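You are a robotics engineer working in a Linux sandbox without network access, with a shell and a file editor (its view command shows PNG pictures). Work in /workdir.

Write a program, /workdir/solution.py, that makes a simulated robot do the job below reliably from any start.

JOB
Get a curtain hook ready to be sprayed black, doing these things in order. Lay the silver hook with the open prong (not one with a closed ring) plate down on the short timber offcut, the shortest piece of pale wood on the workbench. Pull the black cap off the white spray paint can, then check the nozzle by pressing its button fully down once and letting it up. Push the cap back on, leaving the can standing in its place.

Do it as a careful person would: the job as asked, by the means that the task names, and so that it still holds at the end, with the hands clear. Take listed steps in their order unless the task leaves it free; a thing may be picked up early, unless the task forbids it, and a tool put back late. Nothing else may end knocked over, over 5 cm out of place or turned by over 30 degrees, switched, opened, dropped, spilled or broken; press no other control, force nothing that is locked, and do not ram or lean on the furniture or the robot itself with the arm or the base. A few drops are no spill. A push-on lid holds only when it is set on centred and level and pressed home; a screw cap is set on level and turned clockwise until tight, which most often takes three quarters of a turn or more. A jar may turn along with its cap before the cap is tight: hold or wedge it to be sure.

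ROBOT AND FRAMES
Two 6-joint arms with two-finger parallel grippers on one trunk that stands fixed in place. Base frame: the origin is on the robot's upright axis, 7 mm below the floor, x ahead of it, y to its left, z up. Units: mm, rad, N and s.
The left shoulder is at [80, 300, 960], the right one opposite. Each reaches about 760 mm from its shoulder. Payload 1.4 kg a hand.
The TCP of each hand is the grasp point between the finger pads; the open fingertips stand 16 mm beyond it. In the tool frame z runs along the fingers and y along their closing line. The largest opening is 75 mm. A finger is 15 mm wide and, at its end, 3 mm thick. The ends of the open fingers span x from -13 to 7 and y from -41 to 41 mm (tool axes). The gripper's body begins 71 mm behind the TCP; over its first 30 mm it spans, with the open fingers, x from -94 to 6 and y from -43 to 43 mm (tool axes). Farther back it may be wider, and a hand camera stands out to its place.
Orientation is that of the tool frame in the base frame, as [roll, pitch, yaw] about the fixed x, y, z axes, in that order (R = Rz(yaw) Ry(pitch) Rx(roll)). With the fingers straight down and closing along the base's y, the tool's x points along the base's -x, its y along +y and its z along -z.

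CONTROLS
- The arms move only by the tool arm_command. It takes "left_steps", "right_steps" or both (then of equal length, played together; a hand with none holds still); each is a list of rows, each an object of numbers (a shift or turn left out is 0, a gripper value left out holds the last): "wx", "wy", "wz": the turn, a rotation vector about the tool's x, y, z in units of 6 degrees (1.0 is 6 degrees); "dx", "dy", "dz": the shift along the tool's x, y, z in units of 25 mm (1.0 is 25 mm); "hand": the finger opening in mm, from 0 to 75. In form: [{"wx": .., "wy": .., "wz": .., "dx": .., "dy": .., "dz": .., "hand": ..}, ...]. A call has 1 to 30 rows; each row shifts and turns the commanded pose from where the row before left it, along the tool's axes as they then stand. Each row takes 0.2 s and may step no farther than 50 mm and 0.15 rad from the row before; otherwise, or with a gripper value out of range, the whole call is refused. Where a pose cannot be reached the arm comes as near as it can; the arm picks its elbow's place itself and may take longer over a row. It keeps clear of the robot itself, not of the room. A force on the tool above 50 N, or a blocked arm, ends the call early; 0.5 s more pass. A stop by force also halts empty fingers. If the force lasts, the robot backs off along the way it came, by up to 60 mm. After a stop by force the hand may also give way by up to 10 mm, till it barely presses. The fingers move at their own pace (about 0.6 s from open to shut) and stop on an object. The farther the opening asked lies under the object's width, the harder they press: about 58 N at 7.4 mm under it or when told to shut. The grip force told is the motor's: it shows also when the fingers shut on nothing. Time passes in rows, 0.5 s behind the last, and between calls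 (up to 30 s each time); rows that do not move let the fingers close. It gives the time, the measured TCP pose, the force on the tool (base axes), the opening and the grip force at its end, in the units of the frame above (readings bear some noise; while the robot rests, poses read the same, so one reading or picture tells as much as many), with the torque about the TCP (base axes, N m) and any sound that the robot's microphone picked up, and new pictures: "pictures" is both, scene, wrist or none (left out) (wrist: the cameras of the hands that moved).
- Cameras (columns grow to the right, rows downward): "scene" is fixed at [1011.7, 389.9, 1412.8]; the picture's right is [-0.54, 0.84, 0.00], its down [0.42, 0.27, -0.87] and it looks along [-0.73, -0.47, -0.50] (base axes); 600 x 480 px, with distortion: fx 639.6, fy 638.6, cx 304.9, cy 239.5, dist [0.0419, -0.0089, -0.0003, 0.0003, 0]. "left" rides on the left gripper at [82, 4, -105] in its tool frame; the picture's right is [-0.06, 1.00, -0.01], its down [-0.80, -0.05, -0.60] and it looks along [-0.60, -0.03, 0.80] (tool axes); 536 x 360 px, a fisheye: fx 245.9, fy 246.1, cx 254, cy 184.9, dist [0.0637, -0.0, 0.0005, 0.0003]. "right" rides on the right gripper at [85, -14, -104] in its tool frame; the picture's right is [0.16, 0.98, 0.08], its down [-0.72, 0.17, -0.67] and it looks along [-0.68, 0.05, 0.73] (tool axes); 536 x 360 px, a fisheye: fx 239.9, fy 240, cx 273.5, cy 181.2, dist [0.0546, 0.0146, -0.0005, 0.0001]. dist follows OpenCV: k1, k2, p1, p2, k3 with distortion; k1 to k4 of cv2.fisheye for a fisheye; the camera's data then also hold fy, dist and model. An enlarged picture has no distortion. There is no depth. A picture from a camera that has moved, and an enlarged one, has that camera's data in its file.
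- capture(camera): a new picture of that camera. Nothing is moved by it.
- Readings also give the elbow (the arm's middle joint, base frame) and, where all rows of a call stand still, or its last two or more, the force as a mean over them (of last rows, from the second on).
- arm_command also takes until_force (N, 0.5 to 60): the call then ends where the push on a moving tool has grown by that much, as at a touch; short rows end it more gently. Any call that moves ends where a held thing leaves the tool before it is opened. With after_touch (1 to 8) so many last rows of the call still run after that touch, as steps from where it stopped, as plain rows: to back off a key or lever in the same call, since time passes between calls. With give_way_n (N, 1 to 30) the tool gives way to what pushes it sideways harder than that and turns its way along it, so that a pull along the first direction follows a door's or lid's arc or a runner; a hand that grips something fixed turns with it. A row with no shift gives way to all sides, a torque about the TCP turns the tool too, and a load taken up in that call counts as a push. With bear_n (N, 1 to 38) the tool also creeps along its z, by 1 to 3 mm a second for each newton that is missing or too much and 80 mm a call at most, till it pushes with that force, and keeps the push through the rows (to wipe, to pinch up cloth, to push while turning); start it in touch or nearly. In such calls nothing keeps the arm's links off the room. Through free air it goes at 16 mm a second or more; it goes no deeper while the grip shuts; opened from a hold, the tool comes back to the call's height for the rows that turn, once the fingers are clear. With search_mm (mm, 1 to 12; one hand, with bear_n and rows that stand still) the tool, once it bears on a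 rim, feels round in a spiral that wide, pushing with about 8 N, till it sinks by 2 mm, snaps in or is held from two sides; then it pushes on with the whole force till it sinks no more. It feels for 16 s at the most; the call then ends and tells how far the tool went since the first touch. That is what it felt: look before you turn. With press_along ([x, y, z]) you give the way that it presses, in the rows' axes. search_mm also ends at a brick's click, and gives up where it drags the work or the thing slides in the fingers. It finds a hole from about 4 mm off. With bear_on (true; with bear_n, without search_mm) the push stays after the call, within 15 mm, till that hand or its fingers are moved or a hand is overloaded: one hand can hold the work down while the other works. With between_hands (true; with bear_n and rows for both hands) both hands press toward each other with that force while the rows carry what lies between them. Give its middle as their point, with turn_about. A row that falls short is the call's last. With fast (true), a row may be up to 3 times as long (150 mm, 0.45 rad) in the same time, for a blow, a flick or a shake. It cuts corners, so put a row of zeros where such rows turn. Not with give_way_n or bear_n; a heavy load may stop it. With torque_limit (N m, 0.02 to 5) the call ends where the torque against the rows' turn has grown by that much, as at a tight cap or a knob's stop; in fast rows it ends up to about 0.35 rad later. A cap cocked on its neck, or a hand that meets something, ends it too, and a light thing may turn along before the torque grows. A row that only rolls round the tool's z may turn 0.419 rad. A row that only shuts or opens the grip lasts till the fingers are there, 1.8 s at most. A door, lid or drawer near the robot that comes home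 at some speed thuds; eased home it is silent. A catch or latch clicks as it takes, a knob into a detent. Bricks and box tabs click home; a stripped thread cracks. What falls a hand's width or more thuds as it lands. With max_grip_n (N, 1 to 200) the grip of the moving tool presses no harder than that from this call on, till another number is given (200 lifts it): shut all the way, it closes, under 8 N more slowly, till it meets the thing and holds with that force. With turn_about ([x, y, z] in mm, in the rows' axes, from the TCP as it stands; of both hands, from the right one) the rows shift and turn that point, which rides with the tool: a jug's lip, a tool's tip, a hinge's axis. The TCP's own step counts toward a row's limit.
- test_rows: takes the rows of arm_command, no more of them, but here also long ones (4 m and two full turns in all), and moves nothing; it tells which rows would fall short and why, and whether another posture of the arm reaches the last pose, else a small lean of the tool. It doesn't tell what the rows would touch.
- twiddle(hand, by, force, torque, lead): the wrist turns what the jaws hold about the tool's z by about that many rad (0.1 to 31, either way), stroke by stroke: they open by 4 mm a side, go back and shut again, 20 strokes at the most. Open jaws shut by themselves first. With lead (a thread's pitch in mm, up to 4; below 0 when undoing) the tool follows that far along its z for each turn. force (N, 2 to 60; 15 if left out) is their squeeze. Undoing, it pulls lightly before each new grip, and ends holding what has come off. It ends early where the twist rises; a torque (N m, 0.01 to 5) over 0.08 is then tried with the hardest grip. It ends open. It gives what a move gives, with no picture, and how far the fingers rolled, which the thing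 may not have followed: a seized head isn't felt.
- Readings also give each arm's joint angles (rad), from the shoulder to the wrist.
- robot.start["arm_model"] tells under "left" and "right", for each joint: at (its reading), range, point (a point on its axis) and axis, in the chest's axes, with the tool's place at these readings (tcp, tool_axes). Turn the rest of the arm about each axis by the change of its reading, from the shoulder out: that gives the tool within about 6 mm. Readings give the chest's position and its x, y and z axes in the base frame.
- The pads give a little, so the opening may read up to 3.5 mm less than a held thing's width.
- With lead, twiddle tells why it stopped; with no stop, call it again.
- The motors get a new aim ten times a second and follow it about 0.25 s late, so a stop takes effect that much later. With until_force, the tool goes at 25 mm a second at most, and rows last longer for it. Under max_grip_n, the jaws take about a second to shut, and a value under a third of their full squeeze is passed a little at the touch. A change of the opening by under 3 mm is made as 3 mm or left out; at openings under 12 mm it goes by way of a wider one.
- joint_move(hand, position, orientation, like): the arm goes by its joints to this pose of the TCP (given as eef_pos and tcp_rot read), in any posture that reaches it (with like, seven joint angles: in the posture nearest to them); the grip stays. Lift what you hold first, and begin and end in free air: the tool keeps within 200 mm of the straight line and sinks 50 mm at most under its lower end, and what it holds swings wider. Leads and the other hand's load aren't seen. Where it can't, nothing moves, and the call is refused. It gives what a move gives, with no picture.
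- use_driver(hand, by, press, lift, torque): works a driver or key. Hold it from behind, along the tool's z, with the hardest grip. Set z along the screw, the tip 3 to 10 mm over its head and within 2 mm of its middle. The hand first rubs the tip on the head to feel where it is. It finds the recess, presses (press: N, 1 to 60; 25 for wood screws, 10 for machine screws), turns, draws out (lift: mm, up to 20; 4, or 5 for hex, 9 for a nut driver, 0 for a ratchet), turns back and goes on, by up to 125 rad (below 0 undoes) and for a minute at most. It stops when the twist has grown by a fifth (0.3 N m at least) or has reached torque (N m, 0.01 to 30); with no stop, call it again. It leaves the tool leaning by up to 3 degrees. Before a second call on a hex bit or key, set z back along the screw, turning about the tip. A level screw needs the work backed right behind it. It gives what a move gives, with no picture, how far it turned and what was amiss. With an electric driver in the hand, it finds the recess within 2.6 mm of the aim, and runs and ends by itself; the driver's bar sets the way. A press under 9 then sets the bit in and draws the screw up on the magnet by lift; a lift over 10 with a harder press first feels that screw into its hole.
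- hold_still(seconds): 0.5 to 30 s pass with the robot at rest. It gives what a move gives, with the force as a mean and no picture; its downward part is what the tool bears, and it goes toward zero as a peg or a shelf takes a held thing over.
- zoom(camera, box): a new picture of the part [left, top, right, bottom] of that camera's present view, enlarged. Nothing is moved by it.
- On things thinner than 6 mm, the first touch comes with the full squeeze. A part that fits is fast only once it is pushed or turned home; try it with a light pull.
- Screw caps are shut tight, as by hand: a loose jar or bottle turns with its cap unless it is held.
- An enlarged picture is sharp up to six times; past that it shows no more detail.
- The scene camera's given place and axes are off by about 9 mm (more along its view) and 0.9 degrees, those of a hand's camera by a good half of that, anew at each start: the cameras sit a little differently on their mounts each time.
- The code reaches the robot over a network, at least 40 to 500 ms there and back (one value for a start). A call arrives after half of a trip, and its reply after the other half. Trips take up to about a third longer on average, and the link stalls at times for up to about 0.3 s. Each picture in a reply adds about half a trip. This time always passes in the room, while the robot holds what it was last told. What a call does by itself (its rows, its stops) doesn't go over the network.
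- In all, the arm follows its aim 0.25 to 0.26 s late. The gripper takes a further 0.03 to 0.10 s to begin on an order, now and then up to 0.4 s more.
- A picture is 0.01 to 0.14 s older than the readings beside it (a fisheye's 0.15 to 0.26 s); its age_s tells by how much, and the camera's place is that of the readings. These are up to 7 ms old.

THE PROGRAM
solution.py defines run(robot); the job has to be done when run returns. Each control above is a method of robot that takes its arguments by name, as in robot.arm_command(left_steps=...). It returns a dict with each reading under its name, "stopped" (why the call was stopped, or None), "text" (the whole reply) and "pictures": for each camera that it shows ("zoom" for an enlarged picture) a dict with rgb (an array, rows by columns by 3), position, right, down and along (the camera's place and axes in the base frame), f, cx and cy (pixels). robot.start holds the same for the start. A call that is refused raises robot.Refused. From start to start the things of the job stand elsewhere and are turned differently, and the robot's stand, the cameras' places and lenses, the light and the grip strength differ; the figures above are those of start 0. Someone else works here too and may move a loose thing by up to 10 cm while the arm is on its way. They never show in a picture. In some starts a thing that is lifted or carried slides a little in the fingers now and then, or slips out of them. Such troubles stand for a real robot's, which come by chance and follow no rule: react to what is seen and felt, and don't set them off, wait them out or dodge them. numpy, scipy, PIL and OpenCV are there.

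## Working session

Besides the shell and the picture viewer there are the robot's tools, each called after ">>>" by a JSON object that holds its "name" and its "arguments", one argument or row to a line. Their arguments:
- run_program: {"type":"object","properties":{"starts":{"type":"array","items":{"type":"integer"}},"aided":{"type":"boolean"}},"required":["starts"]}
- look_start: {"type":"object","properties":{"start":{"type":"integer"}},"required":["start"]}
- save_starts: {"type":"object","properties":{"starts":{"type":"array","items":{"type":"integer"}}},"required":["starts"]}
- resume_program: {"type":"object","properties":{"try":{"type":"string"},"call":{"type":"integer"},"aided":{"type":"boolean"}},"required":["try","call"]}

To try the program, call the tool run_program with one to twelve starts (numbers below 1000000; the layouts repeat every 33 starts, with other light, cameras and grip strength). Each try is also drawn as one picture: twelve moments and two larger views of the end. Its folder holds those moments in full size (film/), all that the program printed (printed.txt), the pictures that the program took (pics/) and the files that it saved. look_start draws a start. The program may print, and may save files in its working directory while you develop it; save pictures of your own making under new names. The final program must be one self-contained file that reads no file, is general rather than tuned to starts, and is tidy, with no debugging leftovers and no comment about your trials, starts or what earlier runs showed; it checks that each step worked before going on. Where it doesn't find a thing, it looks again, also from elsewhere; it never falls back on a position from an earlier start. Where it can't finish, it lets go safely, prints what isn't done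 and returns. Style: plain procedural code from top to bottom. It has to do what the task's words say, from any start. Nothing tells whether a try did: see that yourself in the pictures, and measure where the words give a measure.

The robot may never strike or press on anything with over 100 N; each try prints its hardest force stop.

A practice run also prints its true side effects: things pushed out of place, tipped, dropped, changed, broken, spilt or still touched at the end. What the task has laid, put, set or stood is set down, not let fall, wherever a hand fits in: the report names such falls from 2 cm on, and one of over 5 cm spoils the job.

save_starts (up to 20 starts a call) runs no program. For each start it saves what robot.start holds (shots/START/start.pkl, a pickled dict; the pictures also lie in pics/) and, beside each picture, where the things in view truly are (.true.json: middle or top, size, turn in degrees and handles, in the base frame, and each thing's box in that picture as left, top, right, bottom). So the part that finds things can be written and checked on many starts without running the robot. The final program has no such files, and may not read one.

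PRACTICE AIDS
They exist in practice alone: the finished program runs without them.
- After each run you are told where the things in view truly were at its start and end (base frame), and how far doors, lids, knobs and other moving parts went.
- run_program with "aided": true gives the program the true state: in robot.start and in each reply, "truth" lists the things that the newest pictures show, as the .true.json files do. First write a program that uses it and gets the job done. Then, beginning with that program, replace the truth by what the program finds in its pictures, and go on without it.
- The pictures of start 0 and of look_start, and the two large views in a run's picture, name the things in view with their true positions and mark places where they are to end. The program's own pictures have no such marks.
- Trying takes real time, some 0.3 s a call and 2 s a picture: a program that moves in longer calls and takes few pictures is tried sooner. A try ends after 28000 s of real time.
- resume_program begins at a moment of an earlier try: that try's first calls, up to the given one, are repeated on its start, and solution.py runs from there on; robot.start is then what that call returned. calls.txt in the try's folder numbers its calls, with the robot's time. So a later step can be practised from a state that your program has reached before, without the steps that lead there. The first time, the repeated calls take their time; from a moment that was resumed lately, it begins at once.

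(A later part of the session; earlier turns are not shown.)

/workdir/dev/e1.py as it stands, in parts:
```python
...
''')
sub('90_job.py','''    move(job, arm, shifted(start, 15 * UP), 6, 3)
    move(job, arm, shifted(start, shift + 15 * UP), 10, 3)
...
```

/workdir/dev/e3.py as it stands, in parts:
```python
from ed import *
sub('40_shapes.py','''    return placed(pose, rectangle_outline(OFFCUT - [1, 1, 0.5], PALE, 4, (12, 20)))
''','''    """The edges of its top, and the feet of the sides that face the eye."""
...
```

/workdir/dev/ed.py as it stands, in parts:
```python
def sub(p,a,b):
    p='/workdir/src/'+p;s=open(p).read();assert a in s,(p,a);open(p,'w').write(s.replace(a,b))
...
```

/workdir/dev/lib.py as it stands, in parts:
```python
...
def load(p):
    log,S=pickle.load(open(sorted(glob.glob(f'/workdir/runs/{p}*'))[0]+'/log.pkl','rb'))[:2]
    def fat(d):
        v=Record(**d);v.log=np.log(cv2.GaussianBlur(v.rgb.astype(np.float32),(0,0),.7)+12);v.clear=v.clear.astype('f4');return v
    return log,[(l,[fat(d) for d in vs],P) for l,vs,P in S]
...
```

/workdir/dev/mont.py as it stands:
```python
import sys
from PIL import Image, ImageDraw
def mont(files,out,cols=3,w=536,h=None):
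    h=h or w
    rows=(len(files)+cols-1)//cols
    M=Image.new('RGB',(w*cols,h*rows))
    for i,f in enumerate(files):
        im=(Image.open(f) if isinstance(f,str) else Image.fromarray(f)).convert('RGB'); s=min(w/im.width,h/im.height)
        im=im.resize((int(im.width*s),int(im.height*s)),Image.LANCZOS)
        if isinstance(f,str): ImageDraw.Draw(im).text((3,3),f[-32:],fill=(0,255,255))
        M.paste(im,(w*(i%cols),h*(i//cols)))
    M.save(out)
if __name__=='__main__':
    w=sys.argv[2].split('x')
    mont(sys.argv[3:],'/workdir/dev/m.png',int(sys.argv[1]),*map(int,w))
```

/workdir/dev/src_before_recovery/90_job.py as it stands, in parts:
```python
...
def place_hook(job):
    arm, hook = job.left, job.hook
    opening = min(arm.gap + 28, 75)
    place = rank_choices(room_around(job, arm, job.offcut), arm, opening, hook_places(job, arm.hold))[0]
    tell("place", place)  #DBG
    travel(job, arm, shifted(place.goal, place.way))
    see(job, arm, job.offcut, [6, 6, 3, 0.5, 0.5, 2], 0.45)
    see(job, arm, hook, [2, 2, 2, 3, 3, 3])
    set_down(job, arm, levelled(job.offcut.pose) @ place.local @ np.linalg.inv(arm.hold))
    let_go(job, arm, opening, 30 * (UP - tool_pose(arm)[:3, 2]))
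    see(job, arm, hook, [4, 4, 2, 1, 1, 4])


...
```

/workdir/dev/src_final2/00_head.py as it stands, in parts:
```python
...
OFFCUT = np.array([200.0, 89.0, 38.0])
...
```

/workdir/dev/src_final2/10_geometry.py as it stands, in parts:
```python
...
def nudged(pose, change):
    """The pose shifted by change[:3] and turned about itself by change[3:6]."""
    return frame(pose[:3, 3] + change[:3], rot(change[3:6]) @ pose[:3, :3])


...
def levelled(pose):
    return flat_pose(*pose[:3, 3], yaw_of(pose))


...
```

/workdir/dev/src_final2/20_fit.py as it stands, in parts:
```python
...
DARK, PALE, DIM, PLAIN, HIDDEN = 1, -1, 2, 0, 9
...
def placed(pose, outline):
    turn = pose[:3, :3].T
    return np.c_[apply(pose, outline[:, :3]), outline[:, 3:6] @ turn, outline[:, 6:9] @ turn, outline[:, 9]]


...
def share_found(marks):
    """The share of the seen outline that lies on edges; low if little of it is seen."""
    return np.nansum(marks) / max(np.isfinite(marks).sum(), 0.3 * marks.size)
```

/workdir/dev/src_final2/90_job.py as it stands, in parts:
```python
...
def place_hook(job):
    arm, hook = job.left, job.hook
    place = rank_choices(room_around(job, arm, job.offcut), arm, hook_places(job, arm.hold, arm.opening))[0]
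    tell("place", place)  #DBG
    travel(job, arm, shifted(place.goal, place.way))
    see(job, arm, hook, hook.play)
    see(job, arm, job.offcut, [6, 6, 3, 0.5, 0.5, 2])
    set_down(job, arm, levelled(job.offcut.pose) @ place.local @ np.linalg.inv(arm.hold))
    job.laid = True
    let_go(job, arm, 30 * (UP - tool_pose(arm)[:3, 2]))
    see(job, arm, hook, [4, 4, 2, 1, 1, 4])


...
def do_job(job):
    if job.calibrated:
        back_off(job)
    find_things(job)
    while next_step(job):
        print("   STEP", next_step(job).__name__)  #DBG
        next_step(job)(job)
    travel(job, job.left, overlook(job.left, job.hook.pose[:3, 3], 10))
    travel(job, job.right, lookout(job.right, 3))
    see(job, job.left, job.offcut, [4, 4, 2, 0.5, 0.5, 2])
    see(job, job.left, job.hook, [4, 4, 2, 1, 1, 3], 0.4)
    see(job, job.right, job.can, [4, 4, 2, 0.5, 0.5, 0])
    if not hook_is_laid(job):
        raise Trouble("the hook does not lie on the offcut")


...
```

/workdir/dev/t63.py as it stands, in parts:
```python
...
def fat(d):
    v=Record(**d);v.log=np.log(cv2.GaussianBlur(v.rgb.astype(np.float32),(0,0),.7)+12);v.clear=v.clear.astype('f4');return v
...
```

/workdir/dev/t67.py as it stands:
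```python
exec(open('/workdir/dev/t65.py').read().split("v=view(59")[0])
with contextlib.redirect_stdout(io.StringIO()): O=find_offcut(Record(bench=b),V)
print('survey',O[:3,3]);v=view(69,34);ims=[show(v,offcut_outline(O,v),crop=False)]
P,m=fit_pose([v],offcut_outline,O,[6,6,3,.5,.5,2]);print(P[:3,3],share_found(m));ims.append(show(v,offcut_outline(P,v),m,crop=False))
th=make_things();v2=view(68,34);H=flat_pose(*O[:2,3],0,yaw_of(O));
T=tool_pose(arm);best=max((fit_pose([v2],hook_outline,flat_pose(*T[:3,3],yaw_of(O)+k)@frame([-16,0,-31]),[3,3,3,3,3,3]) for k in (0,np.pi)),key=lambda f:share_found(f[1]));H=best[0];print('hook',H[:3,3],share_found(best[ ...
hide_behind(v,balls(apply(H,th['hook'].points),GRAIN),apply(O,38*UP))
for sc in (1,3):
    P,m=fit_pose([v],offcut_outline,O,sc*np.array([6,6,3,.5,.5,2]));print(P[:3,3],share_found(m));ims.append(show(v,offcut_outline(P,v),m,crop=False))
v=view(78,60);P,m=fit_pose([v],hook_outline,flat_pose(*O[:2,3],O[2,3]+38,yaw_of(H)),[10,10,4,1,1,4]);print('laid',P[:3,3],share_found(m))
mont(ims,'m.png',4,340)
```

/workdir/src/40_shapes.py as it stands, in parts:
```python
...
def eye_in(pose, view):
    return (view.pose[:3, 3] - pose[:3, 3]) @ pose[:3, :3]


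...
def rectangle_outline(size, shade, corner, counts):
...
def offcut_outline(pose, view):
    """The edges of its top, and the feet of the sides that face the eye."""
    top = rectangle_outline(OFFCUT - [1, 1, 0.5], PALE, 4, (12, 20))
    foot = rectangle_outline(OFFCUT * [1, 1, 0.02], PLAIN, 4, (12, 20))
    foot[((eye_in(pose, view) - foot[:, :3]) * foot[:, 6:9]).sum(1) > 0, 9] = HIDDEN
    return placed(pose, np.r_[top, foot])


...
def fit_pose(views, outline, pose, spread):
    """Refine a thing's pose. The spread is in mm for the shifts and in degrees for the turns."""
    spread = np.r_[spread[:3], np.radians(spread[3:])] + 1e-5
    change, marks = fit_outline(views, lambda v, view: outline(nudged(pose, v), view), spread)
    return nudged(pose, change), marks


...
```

View /workdir/dev/m.png

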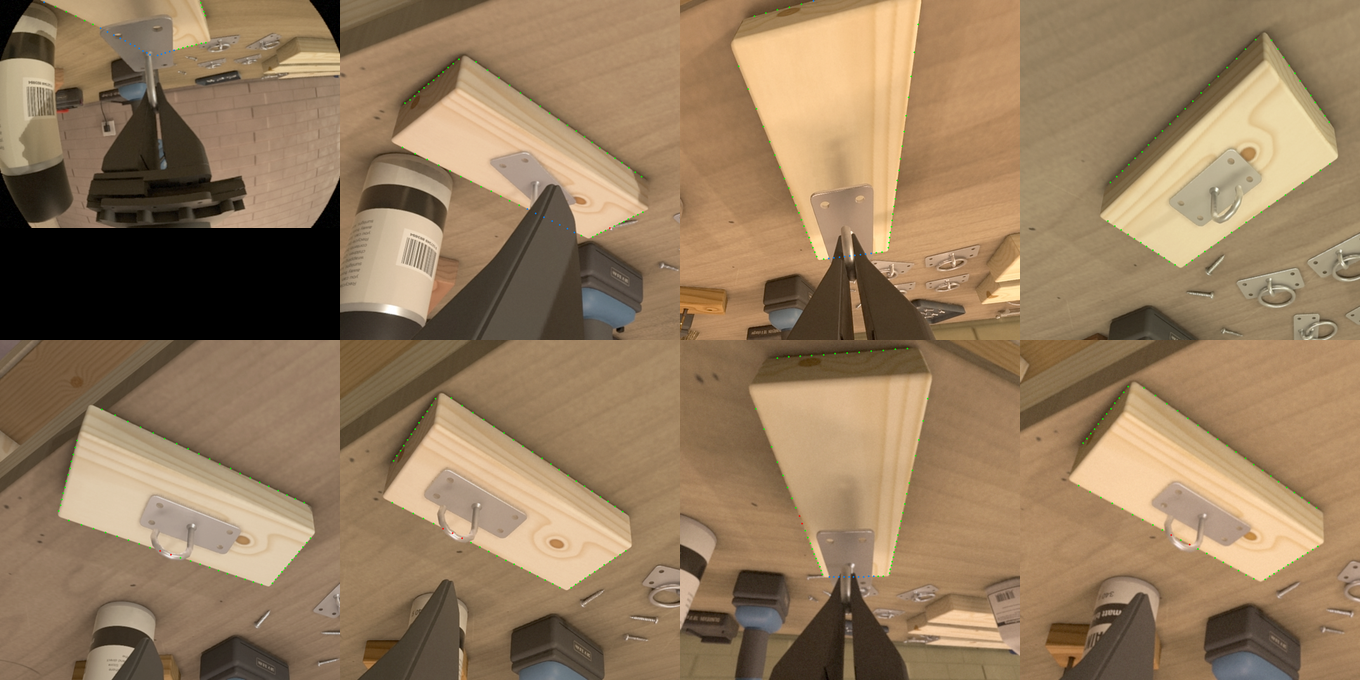

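```bash
cd /workdir/dev; cat > t70.py <<'E'
exec(open('/workdir/dev/t69.py').read().split("if not os.path.exists('offs")[0])
def mk(c,shade):
    def f(pose,view):
        top = rectangle_outline(OFFCUT - [1, 1, 0.5], PALE, 4, (12, 20))
        foot = rectangle_outline(OFFCUT * [1, 1, 0.02], shade, 4, c)
        foot[((eye_in(pose, view) - foot[:, :3]) * foot[:, 6:9]).sum(1) > 0, 9] = HIDDEN
        return placed(pose, np.r_[top, foot])
    f.__name__=str((c,shade));return f
def seefit(v,o,G):
    s=np.array([6,6,3,.5,.5,2]);P,m=fit_pose([v],o,G,s)
    if share_found(m)<.7:
        w=fit_pose([v],o,G,3*s)
        if share_found(w[1])>share_found(m)+.12: return w
    return P,m
D=pickle.load(open('offs.pkl','rb'));rng=np.random.default_rng(1);R=[];OO=(old,offcut_outline,mk((7,12),PLAIN),mk((7,12),PALE),sil)
for n,d,P,H in D:
    v=fat(d);P,m=fit_pose([v],offcut_outline,P,[6,6,3,.5,.5,2]);e=[];sh=[];dz=[]
    for k in range(4):
        G=nudged(levelled(P),rng.normal(size=6)*[6,6,3,0,0,.02]);F=[seefit(v,o,G) for o in OO]
        e.append([np.linalg.norm((f[0]-P)[:2,3]) for f in F]);sh.append([share_found(f[1]) for f in F]);dz.append([np.nan if H is None else H[2,3]-f[0][2,3]-38 for f in F])
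    R.append([np.max(e,0),np.min(sh,0),np.median(dz,0)])
R=np.array(R)
for k,o in enumerate(OO): print(o.__name__,'worst',np.sort(R[:,0,k])[-6:],'shares',np.sort(R[:,1,k])[:5],np.argsort(R[:,1,k])[:3],'dz',np.nanpercentile(R[:,2,k],[0,5,50,95,100]))
E
python3 t70.py
```

```text
old worst [ 4.51  6.2  12.18 12.34 18.91 19.7 ] shares [0.75 0.75 0.84 0.86 0.86] [ 0 29 46] dz [-3.42 -2.7  -0.92  1.5   3.46]
offcut_outline worst [ 5.37  5.59  6.19  7.73  8.98 12.34] shares [0.49 0.57 0.64 0.66 0.66] [ 0 23 31] dz [-2.79 -2.39 -0.46  4.42  6.95]
((7, 12), 0) worst [ 4.31  4.41  4.55  6.16  6.83 12.34] shares [0.59 0.6  0.65 0.66 0.66] [ 0 65 41] dz [-2.8  -2.46 -0.65  3.04  6.53]
((7, 12), -1) worst [ 6.91  7.01  7.12  7.88  7.9  12.34] shares [0.49 0.57 0.58 0.59 0.59] [53 61 31] dz [-2.7  -2.37 -0.03  5.21  6.78]
sil worst [ 7.25  8.44  9.56 10.86 12.34 13.04] shares [0.8  0.81 0.81 0.83 0.83] [22  5 29] dz [-2.73 -2.38 -0.11  3.94  5.77]
```

```bash
cd /workdir/dev; python3 - <<'E'
from ed import *
sub('40_shapes.py','PLAIN, 4, (12, 20))','PLAIN, 4, (7, 12))')
sub('90_job.py','job.offcut, [6, 6, 3, 0.5, 0.5, 2])','job.offcut, [6, 6, 3, 0.5, 0.5, 2], 0.45)')
sub('90_job.py','job.offcut, [4, 4, 2, 0.5, 0.5, 2])','job.offcut, [4, 4, 2, 0.5, 0.5, 2], 0.45)')
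E
OMP_NUM_THREADS=1 python3 t68.py 0; python3 t67.py; cd ..; dev/build.sh final; rm -rf dev/src_final3; cp -r src dev/src_final3; grep -c DBG solution.py; awk 'length>120' solution.py
```

```text
200 14 [93] 0.56; 201 9 [83] 0.53; 202 7 [93] 0.43; 203 16 [84] 0.63; 204 4 [80] 0.61; 205 7 [91] 0.56; 206 5 [91] 0.51; 207 5 [89] 0.47; 208 4 [83] 0.52; 209 4 [87] 0.59; 210 8 [86] 0.59; 211 15 [99] 0.50; 212 5 [87] 0.48; 213 2 [87] 0.49; 215 12 [76] 0.50; 216 15 [80] 0.44; 217 5 [91] 0.46; 218 14 [80] 0.53; 219 17 [96] 0.48; 220 7 [82] 0.52; 221 5 [75] 0.53; 222 15 [71] 0.49; 223 9 [78] 0.53; 224 1 [90] 0.52; 225 14 [90] 0.51; 226 11 [77] 0.48; 227 13 [78] 0.44; 228 10 [92] 0.53; 229 10 [91] 0.48; 230 5 [81] 0.48; 231 7 [85] 0.52; 232 11 [97] 0.53; 238 6 [90] 0.51; 240 6 [89] 0.46; 247 21 [77] 0.56; survey [442.94  25.14 798.67]
[446.08  20.89 801.23] 0.631578947368421
hook [440.63  26.03 880.57] 0.6634615384615384
[446.09  20.84 801.24] 0.71875
[447.87  18.77 800.57] 0.78125
laid [442.85  35.38 838.48] 0.7063492063492064
0
```

>>> {"name": "run_program", "arguments": {
  "starts": [259,245,248,300,301,302,303,305,307,308]
}}

```text
start 259: the program ran to its end; ended at 536 s after 243 calls; force stops 0; side effects: none; picture: runs/040_start259/film.png
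truly, at the start (base frame, mm): open hook middle [412.0, 323.0, 820.0], turned 37.0 degrees; timber offcut middle [504.0, 56.0, 816.0], turned 176.0 degrees; spray paint can middle [486.0, -69.0, 887.0], turned -83.0 degrees; glue bottle middle [548.0, 481.0, 885.0], turned 136.0 degrees; spray can cap middle [486.0, -69.0, 980.0], turned -83.0 degrees; ring hook middle [673.0, 273.0, 807.0], turned -99.0 degrees; hook ring middle [695.0, 270.0, 803.0], turned to -7.0 degrees (shut -7.0, open 187.0); wood screw middle [631.0, 111.0, 800.0], turned 9.0 degrees; ring hook middle [680.0, 166.0, 807.0], turned -52.0 degrees; hook ring middle [698.0, 180.0, 803.0], turned to -7.0 degrees (shut -7.0, open 187.0); drill battery middle [749.0, -346.0, 827.0], turned -51.0 degrees; long driver bit middle [744.0, -209.0, 845.0], turned -110.0 degrees; ring hook middle [769.0, 286.0, 807.0], turned -141.0 degrees; pilot bit middle [757.0, -171.0, 855.0], turned -110.0 degrees; wood screw middle [710.0, 80.0, 800.0], turned 166.0 degrees; bit block middle [757.0, -171.0, 814.0], turned -110.0 degrees
truly, at the end (base frame, mm): open hook middle [506.0, 53.0, 858.0], turned -4.0 degrees; timber offcut middle [504.0, 56.0, 816.0], turned 176.0 degrees; spray paint can middle [487.0, -69.0, 887.0], turned -83.0 degrees; spray can cap middle [487.0, -69.0, 980.0], turned -121.0 degrees; wood screw middle [631.0, 111.0, 800.0], turned 9.0 degrees; glue bottle middle [548.0, 481.0, 885.0], turned 136.0 degrees; ring hook middle [680.0, 166.0, 807.0], turned -52.0 degrees; ring hook middle [673.0, 273.0, 807.0], turned -99.0 degrees; hook ring middle [698.0, 180.0, 803.0], turned to -7.0 degrees (shut -7.0, open 187.0); hook ring middle [695.0, 270.0, 803.0], turned to -7.0 degrees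 (shut -7.0, open 187.0); blue drill speed switch middle [754.0, -2.0, 1073.0], slid to 0.0 (shut 0.0, open 13.0); blue cordless drill middle [747.0, -4.0, 964.0], turned -80.0 degrees
truly, parts that move: hook ring turns from -7 (shut) to 187 (open) degrees: -7 at the start, -7 to -7 on the way, -7 at the end; hook ring turns from -7 (shut) to 187 (open) degrees: -7 at the start, -7 to -7 on the way, -7 at the end; blue drill speed switch slides from 0 (shut) to 13 (open) mm: 0 at the start, 0 to 0 on the way, 0 at the end; blue drill direction switch slides from -5 (shut) to 5 (open) mm: 5 at the start, 5 to 5 on the way, 5 at the end; hook ring turns from -7 (shut) to 187 (open) degrees: -7 at the start, -7 to -7 on the way, -7 at the end; blue drill trigger slides from 0 (shut) to 9 (open) mm: -0 at the start, -0 to -0 on the way, -0 at the end; hook ring turns from -7 (shut) to 187 (open) degrees: -7 at the start, -7 to -7 on the way, -7 at the end; hook ring turns from -7 (shut) to 187 (open) degrees: -7 at the start, -7 to -7 on the way, -7 at the end
Trouble: the hook is not where it should be.
The hook lies on the offcut and the can is capped again.

start 245: the program ran to its end; ended at 453 s after 206 calls; force stops 0; side effects: none; picture: runs/040_start245/film.png
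truly, at the start (base frame, mm): open hook middle [553.0, 155.0, 822.0], turned 125.0 degrees; timber offcut middle [443.0, 30.0, 817.0], turned -154.0 degrees; spray paint can middle [533.0, -161.0, 888.0], turned -39.0 degrees; glue bottle middle [479.0, 355.0, 886.0], turned 17.0 degrees; long driver bit middle [599.0, -286.0, 846.0], turned -121.0 degrees; spray can cap middle [533.0, -161.0, 981.0], turned -39.0 degrees; pilot bit middle [620.0, -252.0, 856.0], turned -121.0 degrees; bit block middle [620.0, -252.0, 815.0], turned -121.0 degrees; drill battery middle [691.0, -395.0, 828.0], turned -95.0 degrees; drill battery middle [703.0, -108.0, 828.0], turned -83.0 degrees; wood screw middle [633.0, -29.0, 802.0], turned 14.0 degrees; ring hook middle [644.0, 170.0, 809.0], turned -27.0 degrees; hook ring middle [654.0, 190.0, 804.0], turned to -7.0 degrees (shut -7.0, open 187.0); blue cordless drill middle [714.0, -107.0, 965.0], turned -83.0 degrees; blue drill direction switch middle [729.0, -110.0, 996.0], slid to 5.0 (shut -5.0, open 5.0); blue drill lamp switch middle [745.0, -97.0, 879.0], slid to 0.0 (shut 0.0, open 13.0)
truly, at the end (base frame, mm): open hook middle [443.0, 28.0, 860.0], turned 27.0 degrees; timber offcut middle [443.0, 30.0, 817.0], turned -154.0 degrees; spray paint can middle [533.0, -161.0, 888.0], turned -39.0 degrees; spray can cap middle [533.0, -161.0, 981.0], turned 33.0 degrees; glue bottle middle [479.0, 355.0, 886.0], turned 17.0 degrees; long driver bit middle [599.0, -286.0, 846.0], turned -121.0 degrees; pilot bit middle [620.0, -252.0, 856.0], turned -121.0 degrees; bit block middle [620.0, -252.0, 815.0], turned -121.0 degrees; blue drill speed switch middle [722.0, -106.0, 1074.0], slid to 0.0 (shut 0.0, open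 13.0); blue cordless drill middle [714.0, -107.0, 965.0], turned -83.0 degrees; blue drill direction switch middle [729.0, -110.0, 996.0], slid to 5.0 (shut -5.0, open 5.0); ring hook middle [644.0, 170.0, 809.0], turned -27.0 degrees; hook ring middle [654.0, 190.0, 804.0], turned to -7.0 degrees (shut -7.0, open 187.0); blue drill trigger middle [750.0, -103.0, 973.0], slid to -0.0 (shut 0.0, open 9.0); ring hook middle [657.0, 72.0, 809.0], turned -63.0 degrees; wood screw middle [633.0, -29.0, 802.0], turned 14.0 degrees
truly, parts that move: hook ring turns from -7 (shut) to 187 (open) degrees: -7 at the start, -7 to -7 on the way, -7 at the end; blue drill direction switch slides from -5 (shut) to 5 (open) mm: 5 at the start, 5 to 5 on the way, 5 at the end; blue drill lamp switch slides from 0 (shut) to 13 (open) mm: 0 at the start, 0 to 0 on the way, 0 at the end; blue drill trigger slides from 0 (shut) to 9 (open) mm: -0 at the start, -0 to -0 on the way, -0 at the end; blue drill speed switch slides from 0 (shut) to 13 (open) mm: 0 at the start, 0 to 0 on the way, 0 at the end; hook ring turns from -7 (shut) to 187 (open) degrees: -7 at the start, -7 to -7 on the way, -7 at the end; hook ring turns from -7 (shut) to 187 (open) degrees: -7 at the start, -7 to -7 on the way, -7 at the end; hook ring turns from -7 (shut) to 187 (open) degrees: -7 at the start, -7 to -7 on the way, -7 at the end
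The hook lies on the offcut and the can is capped again.

start 248: the program ran to its end; ended at 485 s after 230 calls; force stops 0; side effects: none; picture: runs/040_start248/film.png
truly, at the start (base frame, mm): open hook middle [532.0, 280.0, 816.0], turned 6.0 degrees; timber offcut middle [468.0, 4.0, 812.0], turned -180.0 degrees; spray paint can middle [454.0, -130.0, 883.0], turned -141.0 degrees; spray can cap middle [454.0, -130.0, 976.0], turned -141.0 degrees; two-by-four middle [620.0, 623.0, 812.0], turned -84.0 degrees; pilot bit middle [680.0, -175.0, 851.0], turned -65.0 degrees; long driver bit middle [697.0, -211.0, 841.0], turned -65.0 degrees; bit block middle [680.0, -175.0, 810.0], turned -65.0 degrees; drill battery middle [760.0, -315.0, 823.0], turned -122.0 degrees; ring hook middle [639.0, 253.0, 803.0], turned -77.0 degrees; hook ring middle [660.0, 258.0, 799.0], turned to -7.0 degrees (shut -7.0, open 187.0); drill battery middle [711.0, -26.0, 823.0], turned -79.0 degrees; wood screw middle [594.0, 73.0, 796.0], turned 24.0 degrees; blue cordless drill middle [721.0, -24.0, 960.0], turned -79.0 degrees; stained two-by-four middle [752.0, 655.0, 812.0], turned -86.0 degrees
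truly, at the end (base frame, mm): open hook middle [467.0, 4.0, 854.0], turned 0.0 degrees; timber offcut middle [468.0, 4.0, 812.0], turned -180.0 degrees; spray paint can middle [455.0, -131.0, 883.0], turned -141.0 degrees; spray can cap middle [455.0, -131.0, 976.0], turned -160.0 degrees; wood screw middle [594.0, 73.0, 796.0], turned 24.0 degrees; ring hook middle [639.0, 253.0, 803.0], turned -77.0 degrees; pilot bit middle [680.0, -175.0, 851.0], turned -65.0 degrees; blue drill speed switch middle [729.0, -22.0, 1069.0], slid to 0.0 (shut 0.0, open 13.0); ring hook middle [662.0, 161.0, 803.0], turned -78.0 degrees; blue cordless drill middle [721.0, -24.0, 960.0], turned -79.0 degrees; hook ring middle [660.0, 258.0, 799.0], turned to -7.0 degrees (shut -7.0, open 187.0); bit block middle [680.0, -175.0, 810.0], turned -65.0 degrees; long driver bit middle [697.0, -211.0, 841.0], turned -65.0 degrees; hook ring middle [684.0, 166.0, 799.0], turned to -7.0 degrees (shut -7.0, open 187.0); blue drill direction switch middle [736.0, -26.0, 991.0], slid to 5.0 (shut -5.0, open 5.0)
truly, parts that move: hook ring turns from -7 (shut) to 187 (open) degrees: -7 at the start, -7 to -7 on the way, -7 at the end; blue drill direction switch slides from -5 (shut) to 5 (open) mm: 5 at the start, 5 to 5 on the way, 5 at the end; blue drill speed switch slides from 0 (shut) to 13 (open) mm: 0 at the start, 0 to 0 on the way, 0 at the end; hook ring turns from -7 (shut) to 187 (open) degrees: -7 at the start, -7 to -7 on the way, -7 at the end; hook ring turns from -7 (shut) to 187 (open) degrees: -7 at the start, -7 to -7 on the way, -7 at the end; blue drill trigger slides from 0 (shut) to 9 (open) mm: -0 at the start, -0 to -0 on the way, -0 at the end; hook ring turns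 from -7 (shut) to 187 (open) degrees: -7 at the start, -7 to -7 on the way, -7 at the end; hook ring turns from -7 (shut) to 187 (open) degrees: -7 at the start, -7 to -7 on the way, -7 at the end
Trouble: the hook is not where it should be.
The hook lies on the offcut and the can is capped again.

start 300: the program ran to its end; ended at 525 s after 235 calls; force stops 0; side effects: none; picture: runs/040_start300/film.png
truly, at the start (base frame, mm): open hook middle [469.0, 161.0, 815.0], turned -124.0 degrees; timber offcut middle [470.0, 40.0, 811.0], turned -171.0 degrees; spray paint can middle [493.0, -97.0, 881.0], turned 172.0 degrees; glue bottle middle [553.0, 278.0, 879.0], turned 27.0 degrees; spray can cap middle [493.0, -97.0, 975.0], turned 172.0 degrees; ring hook middle [691.0, 236.0, 802.0], turned -31.0 degrees; hook ring middle [703.0, 255.0, 798.0], turned to -7.0 degrees (shut -7.0, open 187.0); pilot bit middle [715.0, -168.0, 849.0], turned -29.0 degrees; bit block middle [715.0, -168.0, 809.0], turned -29.0 degrees; ring hook middle [719.0, 159.0, 802.0], turned -133.0 degrees; long driver bit middle [750.0, -187.0, 839.0], turned -29.0 degrees; hook ring middle [735.0, 144.0, 798.0], turned to -7.0 degrees (shut -7.0, open 187.0); two-by-four middle [675.0, 612.0, 811.0], turned -83.0 degrees; drill battery middle [830.0, -312.0, 822.0], turned -62.0 degrees
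truly, at the end (base frame, mm): open hook middle [469.0, 38.0, 853.0], turned -171.0 degrees; timber offcut middle [470.0, 40.0, 811.0], turned -171.0 degrees; spray paint can middle [495.0, -97.0, 881.0], turned 171.0 degrees; spray can cap middle [495.0, -97.0, 975.0], turned 135.0 degrees; glue bottle middle [553.0, 278.0, 879.0], turned 27.0 degrees; wood screw middle [655.0, 58.0, 795.0], turned -15.0 degrees; pilot bit middle [715.0, -168.0, 849.0], turned -29.0 degrees
truly, parts that move: hook ring turns from -7 (shut) to 187 (open) degrees: -7 at the start, -7 to -7 on the way, -7 at the end; hook ring turns from -7 (shut) to 187 (open) degrees: -7 at the start, -7 to -7 on the way, -7 at the end; hook ring turns from -7 (shut) to 187 (open) degrees: -7 at the start, -7 to -7 on the way, -7 at the end; blue drill speed switch slides from 0 (shut) to 13 (open) mm: 0 at the start, 0 to 0 on the way, 0 at the end; blue drill direction switch slides from -5 (shut) to 5 (open) mm: 5 at the start, 5 to 5 on the way, 5 at the end; hook ring turns from -7 (shut) to 187 (open) degrees: -7 at the start, -7 to -7 on the way, -7 at the end; hook ring turns from -7 (shut) to 187 (open) degrees: -7 at the start, -7 to -7 on the way, -7 at the end; blue drill clutch collar turns from 0 (shut) to 300 (open) degrees: 120 at the start, 120 to 120 on the way, 120 at the end
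Trouble: the hook is not where it should be.
The hook lies on the offcut and the can is capped again.

start 301: the program ran to its end; ended at 469 s after 202 calls; force stops 0; side effects: none; picture: runs/040_start301/film.png
truly, at the start (base frame, mm): open hook middle [435.0, 253.0, 830.0], turned -168.0 degrees; timber offcut middle [470.0, 54.0, 826.0], turned -157.0 degrees; spray paint can middle [525.0, -185.0, 896.0], turned -39.0 degrees; spray can cap middle [525.0, -185.0, 990.0], turned -39.0 degrees; ring hook middle [638.0, 205.0, 817.0], turned -94.0 degrees; long driver bit middle [676.0, -277.0, 854.0], turned -134.0 degrees; hook ring middle [661.0, 203.0, 813.0], turned to -7.0 degrees (shut -7.0, open 187.0); drill battery middle [687.0, -393.0, 837.0], turned -77.0 degrees; pilot bit middle [704.0, -248.0, 864.0], turned -134.0 degrees; bit block middle [704.0, -248.0, 824.0], turned -134.0 degrees; ring hook middle [649.0, 105.0, 817.0], turned -102.0 degrees; hook ring middle [671.0, 100.0, 813.0], turned to -7.0 degrees (shut -7.0, open 187.0); ring hook middle [742.0, 224.0, 817.0], turned -91.0 degrees; two-by-four middle [635.0, 576.0, 826.0], turned -87.0 degrees; drill battery middle [693.0, -77.0, 837.0], turned -82.0 degrees; hook ring middle [764.0, 224.0, 813.0], turned to -7.0 degrees (shut -7.0, open 187.0)
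truly, at the end (base frame, mm): open hook middle [467.0, 54.0, 868.0], turned -157.0 degrees; timber offcut middle [470.0, 54.0, 826.0], turned -157.0 degrees; spray paint can middle [521.0, -186.0, 896.0], turned -39.0 degrees; spray can cap middle [521.0, -186.0, 990.0], turned -80.0 degrees; blue cordless drill middle [704.0, -75.0, 974.0], turned -82.0 degrees; blue drill speed switch middle [711.0, -74.0, 1083.0], slid to 0.0 (shut 0.0, open 13.0); ring hook middle [638.0, 205.0, 817.0], turned -94.0 degrees; blue drill direction switch middle [719.0, -78.0, 1004.0], slid to 5.0 (shut -5.0, open 5.0); hook ring middle [661.0, 203.0, 813.0], turned to -7.0 degrees (shut -7.0, open 187.0); ring hook middle [649.0, 105.0, 817.0], turned -102.0 degrees; long driver bit middle [676.0, -277.0, 854.0], turned -134.0 degrees; hook ring middle [671.0, 100.0, 813.0], turned to -7.0 degrees (shut -7.0, open 187.0); pilot bit middle [704.0, -248.0, 864.0], turned -134.0 degrees
truly, parts that move: hook ring turns from -7 (shut) to 187 (open) degrees: -7 at the start, -7 to -7 on the way, -7 at the end; hook ring turns from -7 (shut) to 187 (open) degrees: -7 at the start, -7 to -7 on the way, -7 at the end; hook ring turns from -7 (shut) to 187 (open) degrees: -7 at the start, -7 to -7 on the way, -7 at the end; blue drill direction switch slides from -5 (shut) to 5 (open) mm: 5 at the start, 5 to 5 on the way, 5 at the end; blue drill lamp switch slides from 0 (shut) to 13 (open) mm: 0 at the start, 0 to 0 on the way, 0 at the end; hook ring turns from -7 (shut) to 187 (open) degrees: -7 at the start, -7 to -7 on the way, -7 at the end; blue drill speed switch slides from 0 (shut) to 13 (open) mm: 0 at the start, 0 to 0 on the way, 0 at the end; blue drill trigger slides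 from 0 (shut) to 9 (open) mm: -0 at the start, -0 to -0 on the way, -0 at the end
The hook lies on the offcut and the can is capped again.

start 302: the program ran to its end; ended at 690 s after 295 calls; force stops 0; side effects: none; picture: runs/040_start302/film.png
truly, at the start (base frame, mm): open hook middle [491.0, 208.0, 831.0], turned 7.0 degrees; timber offcut middle [525.0, -12.0, 827.0], turned 166.0 degrees; spray paint can middle [543.0, -188.0, 898.0], turned 113.0 degrees; glue bottle middle [605.0, 299.0, 896.0], turned 143.0 degrees; spray can cap middle [543.0, -188.0, 991.0], turned 113.0 degrees; long driver bit middle [710.0, -335.0, 856.0], turned -115.0 degrees; pilot bit middle [727.0, -299.0, 866.0], turned -115.0 degrees; wood screw middle [648.0, -87.0, 811.0], turned -21.0 degrees; bit block middle [727.0, -299.0, 825.0], turned -115.0 degrees; ring hook middle [708.0, 134.0, 818.0], turned -126.0 degrees; drill battery middle [706.0, -490.0, 838.0], turned -94.0 degrees; drill battery middle [730.0, -151.0, 838.0], turned -91.0 degrees; hook ring middle [726.0, 121.0, 814.0], turned to -7.0 degrees (shut -7.0, open 187.0); blue cordless drill middle [741.0, -152.0, 975.0], turned -91.0 degrees; blue drill direction switch middle [756.0, -157.0, 1006.0], slid to 5.0 (shut -5.0, open 5.0); blue drill lamp switch middle [773.0, -145.0, 889.0], slid to 0.0 (shut 0.0, open 13.0)
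truly, at the end (base frame, mm): open hook middle [524.0, -13.0, 869.0], turned -15.0 degrees; timber offcut middle [525.0, -12.0, 827.0], turned 166.0 degrees; spray paint can middle [543.0, -187.0, 898.0], turned 114.0 degrees; spray can cap middle [543.0, -187.0, 991.0], turned 151.0 degrees; glue bottle middle [605.0, 299.0, 896.0], turned 143.0 degrees; blue cordless drill middle [741.0, -152.0, 975.0], turned -91.0 degrees; blue drill speed switch middle [749.0, -152.0, 1084.0], slid to 0.0 (shut 0.0, open 13.0); blue drill direction switch middle [756.0, -157.0, 1006.0], slid to 5.0 (shut -5.0, open 5.0); wood screw middle [648.0, -87.0, 811.0], turned -21.0 degrees
truly, parts that move: hook ring turns from -7 (shut) to 187 (open) degrees: -7 at the start, -7 to -7 on the way, -7 at the end; blue drill direction switch slides from -5 (shut) to 5 (open) mm: 5 at the start, 5 to 5 on the way, 5 at the end; blue drill lamp switch slides from 0 (shut) to 13 (open) mm: 0 at the start, 0 to 0 on the way, 0 at the end; blue drill trigger slides from 0 (shut) to 9 (open) mm: -0 at the start, -0 to -0 on the way, -0 at the end; blue drill speed switch slides from 0 (shut) to 13 (open) mm: 0 at the start, 0 to 0 on the way, 0 at the end; blue drill clutch collar turns from 0 (shut) to 300 (open) degrees: 120 at the start, 120 to 120 on the way, 120 at the end; hook ring turns from -7 (shut) to 187 (open) degrees: -7 at the start, -7 to -7 on the way, -7 at the end; hook ring turns from -7 (shut) to 187 (open) degrees: -7 at the start, -7 to -7 on the way, -7 at the end
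Trouble: the hook is not where it should be.
Trouble: an arm stopped: stopped in row 13 (left hand): the held thing left the tool; the commanded pose is now the measured one.
The hook lies on the offcut and the can is capped again.

start 303: the program ran to its end; ended at 434 s after 204 calls; force stops 0; side effects: none; picture: runs/040_start303/film.png
truly, at the start (base frame, mm): open hook middle [420.0, 283.0, 817.0], turned -167.0 degrees; timber offcut middle [476.0, 142.0, 813.0], turned 180.0 degrees; spray paint can middle [470.0, -58.0, 884.0], turned -3.0 degrees; glue bottle middle [448.0, 413.0, 882.0], turned -167.0 degrees; spray can cap middle [470.0, -58.0, 977.0], turned -3.0 degrees; ring hook middle [672.0, 301.0, 804.0], turned -76.0 degrees; long driver bit middle [675.0, -221.0, 842.0], turned -117.0 degrees; hook ring middle [694.0, 307.0, 800.0], turned to -7.0 degrees (shut -7.0, open 187.0); ring hook middle [684.0, 202.0, 804.0], turned -112.0 degrees; pilot bit middle [693.0, -185.0, 852.0], turned -117.0 degrees; bit block middle [693.0, -185.0, 811.0], turned -117.0 degrees; hook ring middle [705.0, 194.0, 800.0], turned to -7.0 degrees (shut -7.0, open 187.0); drill battery middle [751.0, -301.0, 824.0], turned -63.0 degrees; wood screw middle [715.0, 123.0, 797.0], turned 155.0 degrees; ring hook middle [776.0, 325.0, 804.0], turned -76.0 degrees; ring hook middle [781.0, 222.0, 804.0], turned -86.0 degrees
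truly, at the end (base frame, mm): open hook middle [471.0, 141.0, 855.0], turned 180.0 degrees; timber offcut middle [476.0, 142.0, 813.0], turned 180.0 degrees; spray paint can middle [471.0, -58.0, 884.0], turned -3.0 degrees; spray can cap middle [471.0, -58.0, 977.0], turned -21.0 degrees; glue bottle middle [448.0, 413.0, 882.0], turned -167.0 degrees; wood screw middle [618.0, 138.0, 797.0], turned 19.0 degrees; long driver bit middle [675.0, -221.0, 842.0], turned -117.0 degrees; ring hook middle [672.0, 301.0, 804.0], turned -76.0 degrees; ring hook middle [684.0, 202.0, 804.0], turned -112.0 degrees; pilot bit middle [693.0, -185.0, 852.0], turned -117.0 degrees; hook ring middle [694.0, 307.0, 800.0], turned to -7.0 degrees (shut -7.0, open 187.0); blue cordless drill middle [741.0, 22.0, 961.0], turned -79.0 degrees; hook ring middle [705.0, 194.0, 800.0], turned to -7.0 degrees (shut -7.0, open 187.0); bit block middle [693.0, -185.0, 811.0], turned -117.0 degrees
truly, parts that move: hook ring turns from -7 (shut) to 187 (open) degrees: -7 at the start, -7 to -7 on the way, -7 at the end; hook ring turns from -7 (shut) to 187 (open) degrees: -7 at the start, -7 to -7 on the way, -7 at the end; blue drill speed switch slides from 0 (shut) to 13 (open) mm: 0 at the start, 0 to 0 on the way, 0 at the end; blue drill direction switch slides from -5 (shut) to 5 (open) mm: 5 at the start, 5 to 5 on the way, 5 at the end; blue drill trigger slides from 0 (shut) to 9 (open) mm: -0 at the start, -0 to -0 on the way, -0 at the end; hook ring turns from -7 (shut) to 187 (open) degrees: -7 at the start, -7 to -7 on the way, -7 at the end; hook ring turns from -7 (shut) to 187 (open) degrees: -7 at the start, -7 to -7 on the way, -7 at the end; hook ring turns from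 -7 (shut) to 187 (open) degrees: -7 at the start, -7 to -7 on the way, -7 at the end
The hook lies on the offcut and the can is capped again.

start 305: the program ran to its end; ended at 550 s after 248 calls; force stops 0; side effects: none; picture: runs/040_start305/film.png
truly, at the start (base frame, mm): open hook middle [410.0, 211.0, 818.0], turned -54.0 degrees; timber offcut middle [509.0, 158.0, 813.0], turned -105.0 degrees; spray paint can middle [484.0, -78.0, 884.0], turned 15.0 degrees; glue bottle middle [467.0, -287.0, 882.0], turned -73.0 degrees; ring hook middle [623.0, 220.0, 805.0], turned -84.0 degrees; hook ring middle [645.0, 223.0, 800.0], turned to -7.0 degrees (shut -7.0, open 187.0); spray can cap middle [484.0, -78.0, 977.0], turned 15.0 degrees; ring hook middle [644.0, 138.0, 805.0], turned -140.0 degrees; hook ring middle [658.0, 121.0, 800.0], turned to -7.0 degrees (shut -7.0, open 187.0); ring hook middle [729.0, 235.0, 805.0], turned -127.0 degrees; wood screw middle [599.0, 32.0, 798.0], turned 23.0 degrees; two-by-four middle [615.0, 590.0, 813.0], turned -85.0 degrees; hook ring middle [747.0, 222.0, 800.0], turned to -7.0 degrees (shut -7.0, open 187.0); pilot bit middle [688.0, -206.0, 852.0], turned -54.0 degrees; bit block middle [688.0, -206.0, 811.0], turned -54.0 degrees; ring hook middle [762.0, 138.0, 805.0], turned -31.0 degrees
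truly, at the end (base frame, mm): open hook middle [510.0, 157.0, 856.0], turned -85.0 degrees; timber offcut middle [509.0, 158.0, 813.0], turned -105.0 degrees; spray paint can middle [485.0, -79.0, 884.0], turned 14.0 degrees; spray can cap middle [485.0, -79.0, 977.0], turned 1.0 degrees; glue bottle middle [467.0, -287.0, 882.0], turned -73.0 degrees; ring hook middle [623.0, 220.0, 805.0], turned -84.0 degrees; hook ring middle [645.0, 223.0, 800.0], turned to -7.0 degrees (shut -7.0, open 187.0); blue drill speed switch middle [711.0, -57.0, 1070.0], slid to 0.0 (shut 0.0, open 13.0); blue cordless drill middle [703.0, -59.0, 961.0], turned -80.0 degrees; ring hook middle [644.0, 138.0, 805.0], turned -140.0 degrees; blue drill direction switch middle [718.0, -61.0, 992.0], slid to 5.0 (shut -5.0, open 5.0); hook ring middle [658.0, 121.0, 800.0], turned to -7.0 degrees (shut -7.0, open 187.0); pilot bit middle [688.0, -206.0, 852.0], turned -54.0 degrees; wood screw middle [599.0, 32.0, 798.0], turned 23.0 degrees; bit block middle [688.0, -206.0, 811.0], turned -54.0 degrees; blue drill trigger middle [739.0, -52.0, 969.0], slid to -0.0 (shut 0.0, open 9.0)
truly, parts that move: hook ring turns from -7 (shut) to 187 (open) degrees: -7 at the start, -7 to -7 on the way, -7 at the end; hook ring turns from -7 (shut) to 187 (open) degrees: -7 at the start, -7 to -7 on the way, -7 at the end; hook ring turns from -7 (shut) to 187 (open) degrees: -7 at the start, -7 to -7 on the way, -7 at the end; hook ring turns from -7 (shut) to 187 (open) degrees: -7 at the start, -7 to -7 on the way, -7 at the end; blue drill speed switch slides from 0 (shut) to 13 (open) mm: 0 at the start, 0 to 0 on the way, 0 at the end; blue drill direction switch slides from -5 (shut) to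 5 (open) mm: 5 at the start, 5 to 5 on the way, 5 at the end; blue drill trigger slides from 0 (shut) to 9 (open) mm: -0 at the start, -0 to -0 on the way, -0 at the end; blue drill clutch collar turns from 0 (shut) to 300 (open) degrees: 120 at the start, 120 to 120 on the way, 120 at the end
Trouble: the hook is not where it should be.
The hook lies on the offcut and the can is capped again.

start 307: the program ran to its end; ended at 564 s after 241 calls; force stops 0; side effects: none; picture: runs/040_start307/film.png
truly, at the start (base frame, mm): open hook middle [396.0, 292.0, 819.0], turned -138.0 degrees; timber offcut middle [477.0, 151.0, 815.0], turned -69.0 degrees; spray paint can middle [431.0, -124.0, 885.0], turned 101.0 degrees; glue bottle middle [519.0, 412.0, 883.0], turned 113.0 degrees; spray can cap middle [431.0, -124.0, 979.0], turned 101.0 degrees; ring hook middle [632.0, 235.0, 806.0], turned -73.0 degrees; hook ring middle [654.0, 242.0, 802.0], turned to -7.0 degrees (shut -7.0, open 187.0); wood screw middle [593.0, 93.0, 799.0], turned 19.0 degrees; ring hook middle [650.0, 139.0, 806.0], turned -92.0 degrees; hook ring middle [672.0, 138.0, 802.0], turned to -7.0 degrees (shut -7.0, open 187.0); long driver bit middle [713.0, -221.0, 843.0], turned -78.0 degrees; pilot bit middle [704.0, -182.0, 853.0], turned -78.0 degrees; bit block middle [704.0, -182.0, 813.0], turned -78.0 degrees; wood screw middle [634.0, 48.0, 799.0], turned 142.0 degrees; ring hook middle [749.0, 256.0, 806.0], turned -64.0 degrees; hook ring middle [769.0, 266.0, 802.0], turned to -7.0 degrees (shut -7.0, open 187.0)
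truly, at the end (base frame, mm): open hook middle [479.0, 152.0, 857.0], turned 111.0 degrees; timber offcut middle [477.0, 151.0, 815.0], turned -69.0 degrees; spray paint can middle [431.0, -125.0, 885.0], turned 101.0 degrees; spray can cap middle [431.0, -125.0, 979.0], turned 164.0 degrees; glue bottle middle [519.0, 412.0, 883.0], turned 113.0 degrees; ring hook middle [632.0, 235.0, 806.0], turned -73.0 degrees; wood screw middle [593.0, 93.0, 799.0], turned 19.0 degrees; blue drill speed switch middle [713.0, -45.0, 1072.0], slid to 0.0 (shut 0.0, open 13.0); blue cordless drill middle [706.0, -46.0, 963.0], turned -81.0 degrees; hook ring middle [654.0, 242.0, 802.0], turned to -7.0 degrees (shut -7.0, open 187.0); blue drill direction switch middle [721.0, -49.0, 993.0], slid to 5.0 (shut -5.0, open 5.0); ring hook middle [650.0, 139.0, 806.0], turned -92.0 degrees; hook ring middle [672.0, 138.0, 802.0], turned to -7.0 degrees (shut -7.0, open 187.0); pilot bit middle [704.0, -182.0, 853.0], turned -78.0 degrees; wood screw middle [634.0, 48.0, 799.0], turned 142.0 degrees; long driver bit middle [713.0, -221.0, 843.0], turned -78.0 degrees
truly, parts that move: hook ring turns from -7 (shut) to 187 (open) degrees: -7 at the start, -7 to -7 on the way, -7 at the end; hook ring turns from -7 (shut) to 187 (open) degrees: -7 at the start, -7 to -7 on the way, -7 at the end; hook ring turns from -7 (shut) to 187 (open) degrees: -7 at the start, -7 to -7 on the way, -7 at the end; blue drill speed switch slides from 0 (shut) to 13 (open) mm: 0 at the start, 0 to 0 on the way, 0 at the end; blue drill direction switch slides from -5 (shut) to 5 (open) mm: 5 at the start, 5 to 5 on the way, 5 at the end; hook ring turns from -7 (shut) to 187 (open) degrees: -7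 at the start, -7 to -7 on the way, -7 at the end; blue drill trigger slides from 0 (shut) to 9 (open) mm: -0 at the start, -0 to -0 on the way, -0 at the end; blue drill clutch collar turns from 0 (shut) to 300 (open) degrees: 120 at the start, 120 to 120 on the way, 120 at the end
Trouble: the hook is not where it should be.
The hook lies on the offcut and the can is capped again.

start 308: the program ran to its end; ended at 458 s after 212 calls; force stops 0; side effects: none; picture: runs/040_start308/film.png
truly, at the start (base frame, mm): open hook middle [419.0, 262.0, 827.0], turned -153.0 degrees; timber offcut middle [457.0, 53.0, 823.0], turned -6.0 degrees; spray paint can middle [491.0, -81.0, 893.0], turned -90.0 degrees; glue bottle middle [495.0, 420.0, 891.0], turned -36.0 degrees; long driver bit middle [621.0, -243.0, 851.0], turned -115.0 degrees; ring hook middle [641.0, 272.0, 814.0], turned -83.0 degrees; pilot bit middle [638.0, -207.0, 861.0], turned -115.0 degrees; spray can cap middle [491.0, -81.0, 987.0], turned -90.0 degrees; bit block middle [638.0, -207.0, 821.0], turned -115.0 degrees; hook ring middle [663.0, 275.0, 810.0], turned to -7.0 degrees (shut -7.0, open 187.0); ring hook middle [652.0, 188.0, 814.0], turned -154.0 degrees; hook ring middle [662.0, 168.0, 810.0], turned to -7.0 degrees (shut -7.0, open 187.0); drill battery middle [717.0, -342.0, 834.0], turned -108.0 degrees; wood screw middle [649.0, 106.0, 807.0], turned 21.0 degrees; ring hook middle [751.0, 296.0, 814.0], turned -58.0 degrees; wood screw middle [692.0, 93.0, 807.0], turned 154.0 degrees
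truly, at the end (base frame, mm): open hook middle [455.0, 53.0, 865.0], turned 173.0 degrees; timber offcut middle [457.0, 53.0, 823.0], turned -6.0 degrees; spray paint can middle [490.0, -82.0, 893.0], turned -89.0 degrees; spray can cap middle [490.0, -82.0, 987.0], turned -80.0 degrees; glue bottle middle [495.0, 420.0, 891.0], turned -36.0 degrees; long driver bit middle [621.0, -243.0, 851.0], turned -115.0 degrees; pilot bit middle [638.0, -207.0, 861.0], turned -115.0 degrees; bit block middle [638.0, -207.0, 821.0], turned -115.0 degrees; ring hook middle [652.0, 188.0, 814.0], turned -154.0 degrees; ring hook middle [641.0, 272.0, 814.0], turned -83.0 degrees; hook ring middle [662.0, 168.0, 810.0], turned to -7.0 degrees (shut -7.0, open 187.0); wood screw middle [649.0, 106.0, 807.0], turned 21.0 degrees; blue drill speed switch middle [725.0, -7.0, 1080.0], slid to 0.0 (shut 0.0, open 13.0); blue cordless drill middle [718.0, -9.0, 971.0], turned -79.0 degrees; hook ring middle [663.0, 275.0, 810.0], turned to -7.0 degrees (shut -7.0, open 187.0); blue drill direction switch middle [733.0, -11.0, 1001.0], slid to 5.0 (shut -5.0, open 5.0)
truly, parts that move: hook ring turns from -7 (shut) to 187 (open) degrees: -7 at the start, -7 to -7 on the way, -7 at the end; hook ring turns from -7 (shut) to 187 (open) degrees: -7 at the start, -7 to -7 on the way, -7 at the end; hook ring turns from -7 (shut) to 187 (open) degrees: -7 at the start, -7 to -7 on the way, -7 at the end; blue drill speed switch slides from 0 (shut) to 13 (open) mm: 0 at the start, 0 to 0 on the way, 0 at the end; blue drill direction switch slides from -5 (shut) to 5 (open) mm: 5 at the start, 5 to 5 on the way, 5 at the end; blue drill trigger slides from 0 (shut) to 9 (open) mm: -0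 at the start, -0 to -0 on the way, -0 at the end; hook ring turns from -7 (shut) to 187 (open) degrees: -7 at the start, -7 to -7 on the way, -7 at the end; hook ring turns from -7 (shut) to 187 (open) degrees: -7 at the start, -7 to -7 on the way, -7 at the end
The hook lies on the offcut and the can is capped again.
```

```bash
cd /workdir; python3 - <<'E'
import glob,sys
sys.path.insert(0,'dev')
from mont import mont
F=[]
for s in (259,248,300,302,305,307):
    z=sorted(glob.glob(f'runs/040_start{s}/pics/*.png'))
    kinds=[f.split('_')[-1][0] for f in z]
    k=''.join(kinds); i=k.index('llllrrrr',16)
    print(s,k[:90])
    first=[f for f in z[:16] if 'left' in f][-1]
    F+=[first,z[i-1],z[i+3]]
mont(F,'dev/m.png',6,260,200)
z=sorted(glob.glob('runs/040_start302/pics/*.png'));k=''.join(f.split('_')[-1][0] for f in z)
i=k.index('llllrrrr',k.index('llllrrrr',16)+8)
mont(z[i-3:i]+[z[i+3]]+z[i+8:i+10],'dev/m2.png',6,230)
E=[]
for s in (259,245,248,300,301,302,303,305,307,308):
    E+=sorted(glob.glob(f'runs/040_start{s}/pics/*.png'))[-3::2]
mont(E,'dev/m3.png',7,200)
E
```

```text
259 lrslrlzllzlrzrrzrzzllllrrrrzzzzzzzzzzzlzzzzzzzzzzzzzzzzzzzzzzzzzzzzzzzzzzzzzzzzzzz
248 lrslrlzllzlrzrrzrzzllllrrrrzzzzzzzzzzzlzzzzzzzzzzzzzzzzzzzzzzzzzzzzzzzzzzzzzzzzzz
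300 lrslrlzllzlrzrrzrzzllllrrrrzzzzzzzzzzzzzzzzzzzzzzzzzzzzzzzzzzzzzzzzzzzzzzzzzzzzzzzz
302 lrslrlzllzlrzrrzrzzllllrrrrzzzzzzzllllrrrrzzzzzzzzzzzlzzzzzzzzzzzzzzzzzzzzzzzzzzzzzzzzzzzz
305 lrslrlzllzlrzrrzrzzzllllrrrrzzzzzzzzzzzzzzzzzzlzzzzzzzzzzzzzzzzzzzzzzzzzzzzzzzzzzzzzzzzzz
307 lrslrlzllzlrzrrzrzzllllrrrrzzzzzzzzzzzzlzzzzzzzzzzzzzzzzzzzzzzzzzzzzzzzzzzzzzzzzzz
```

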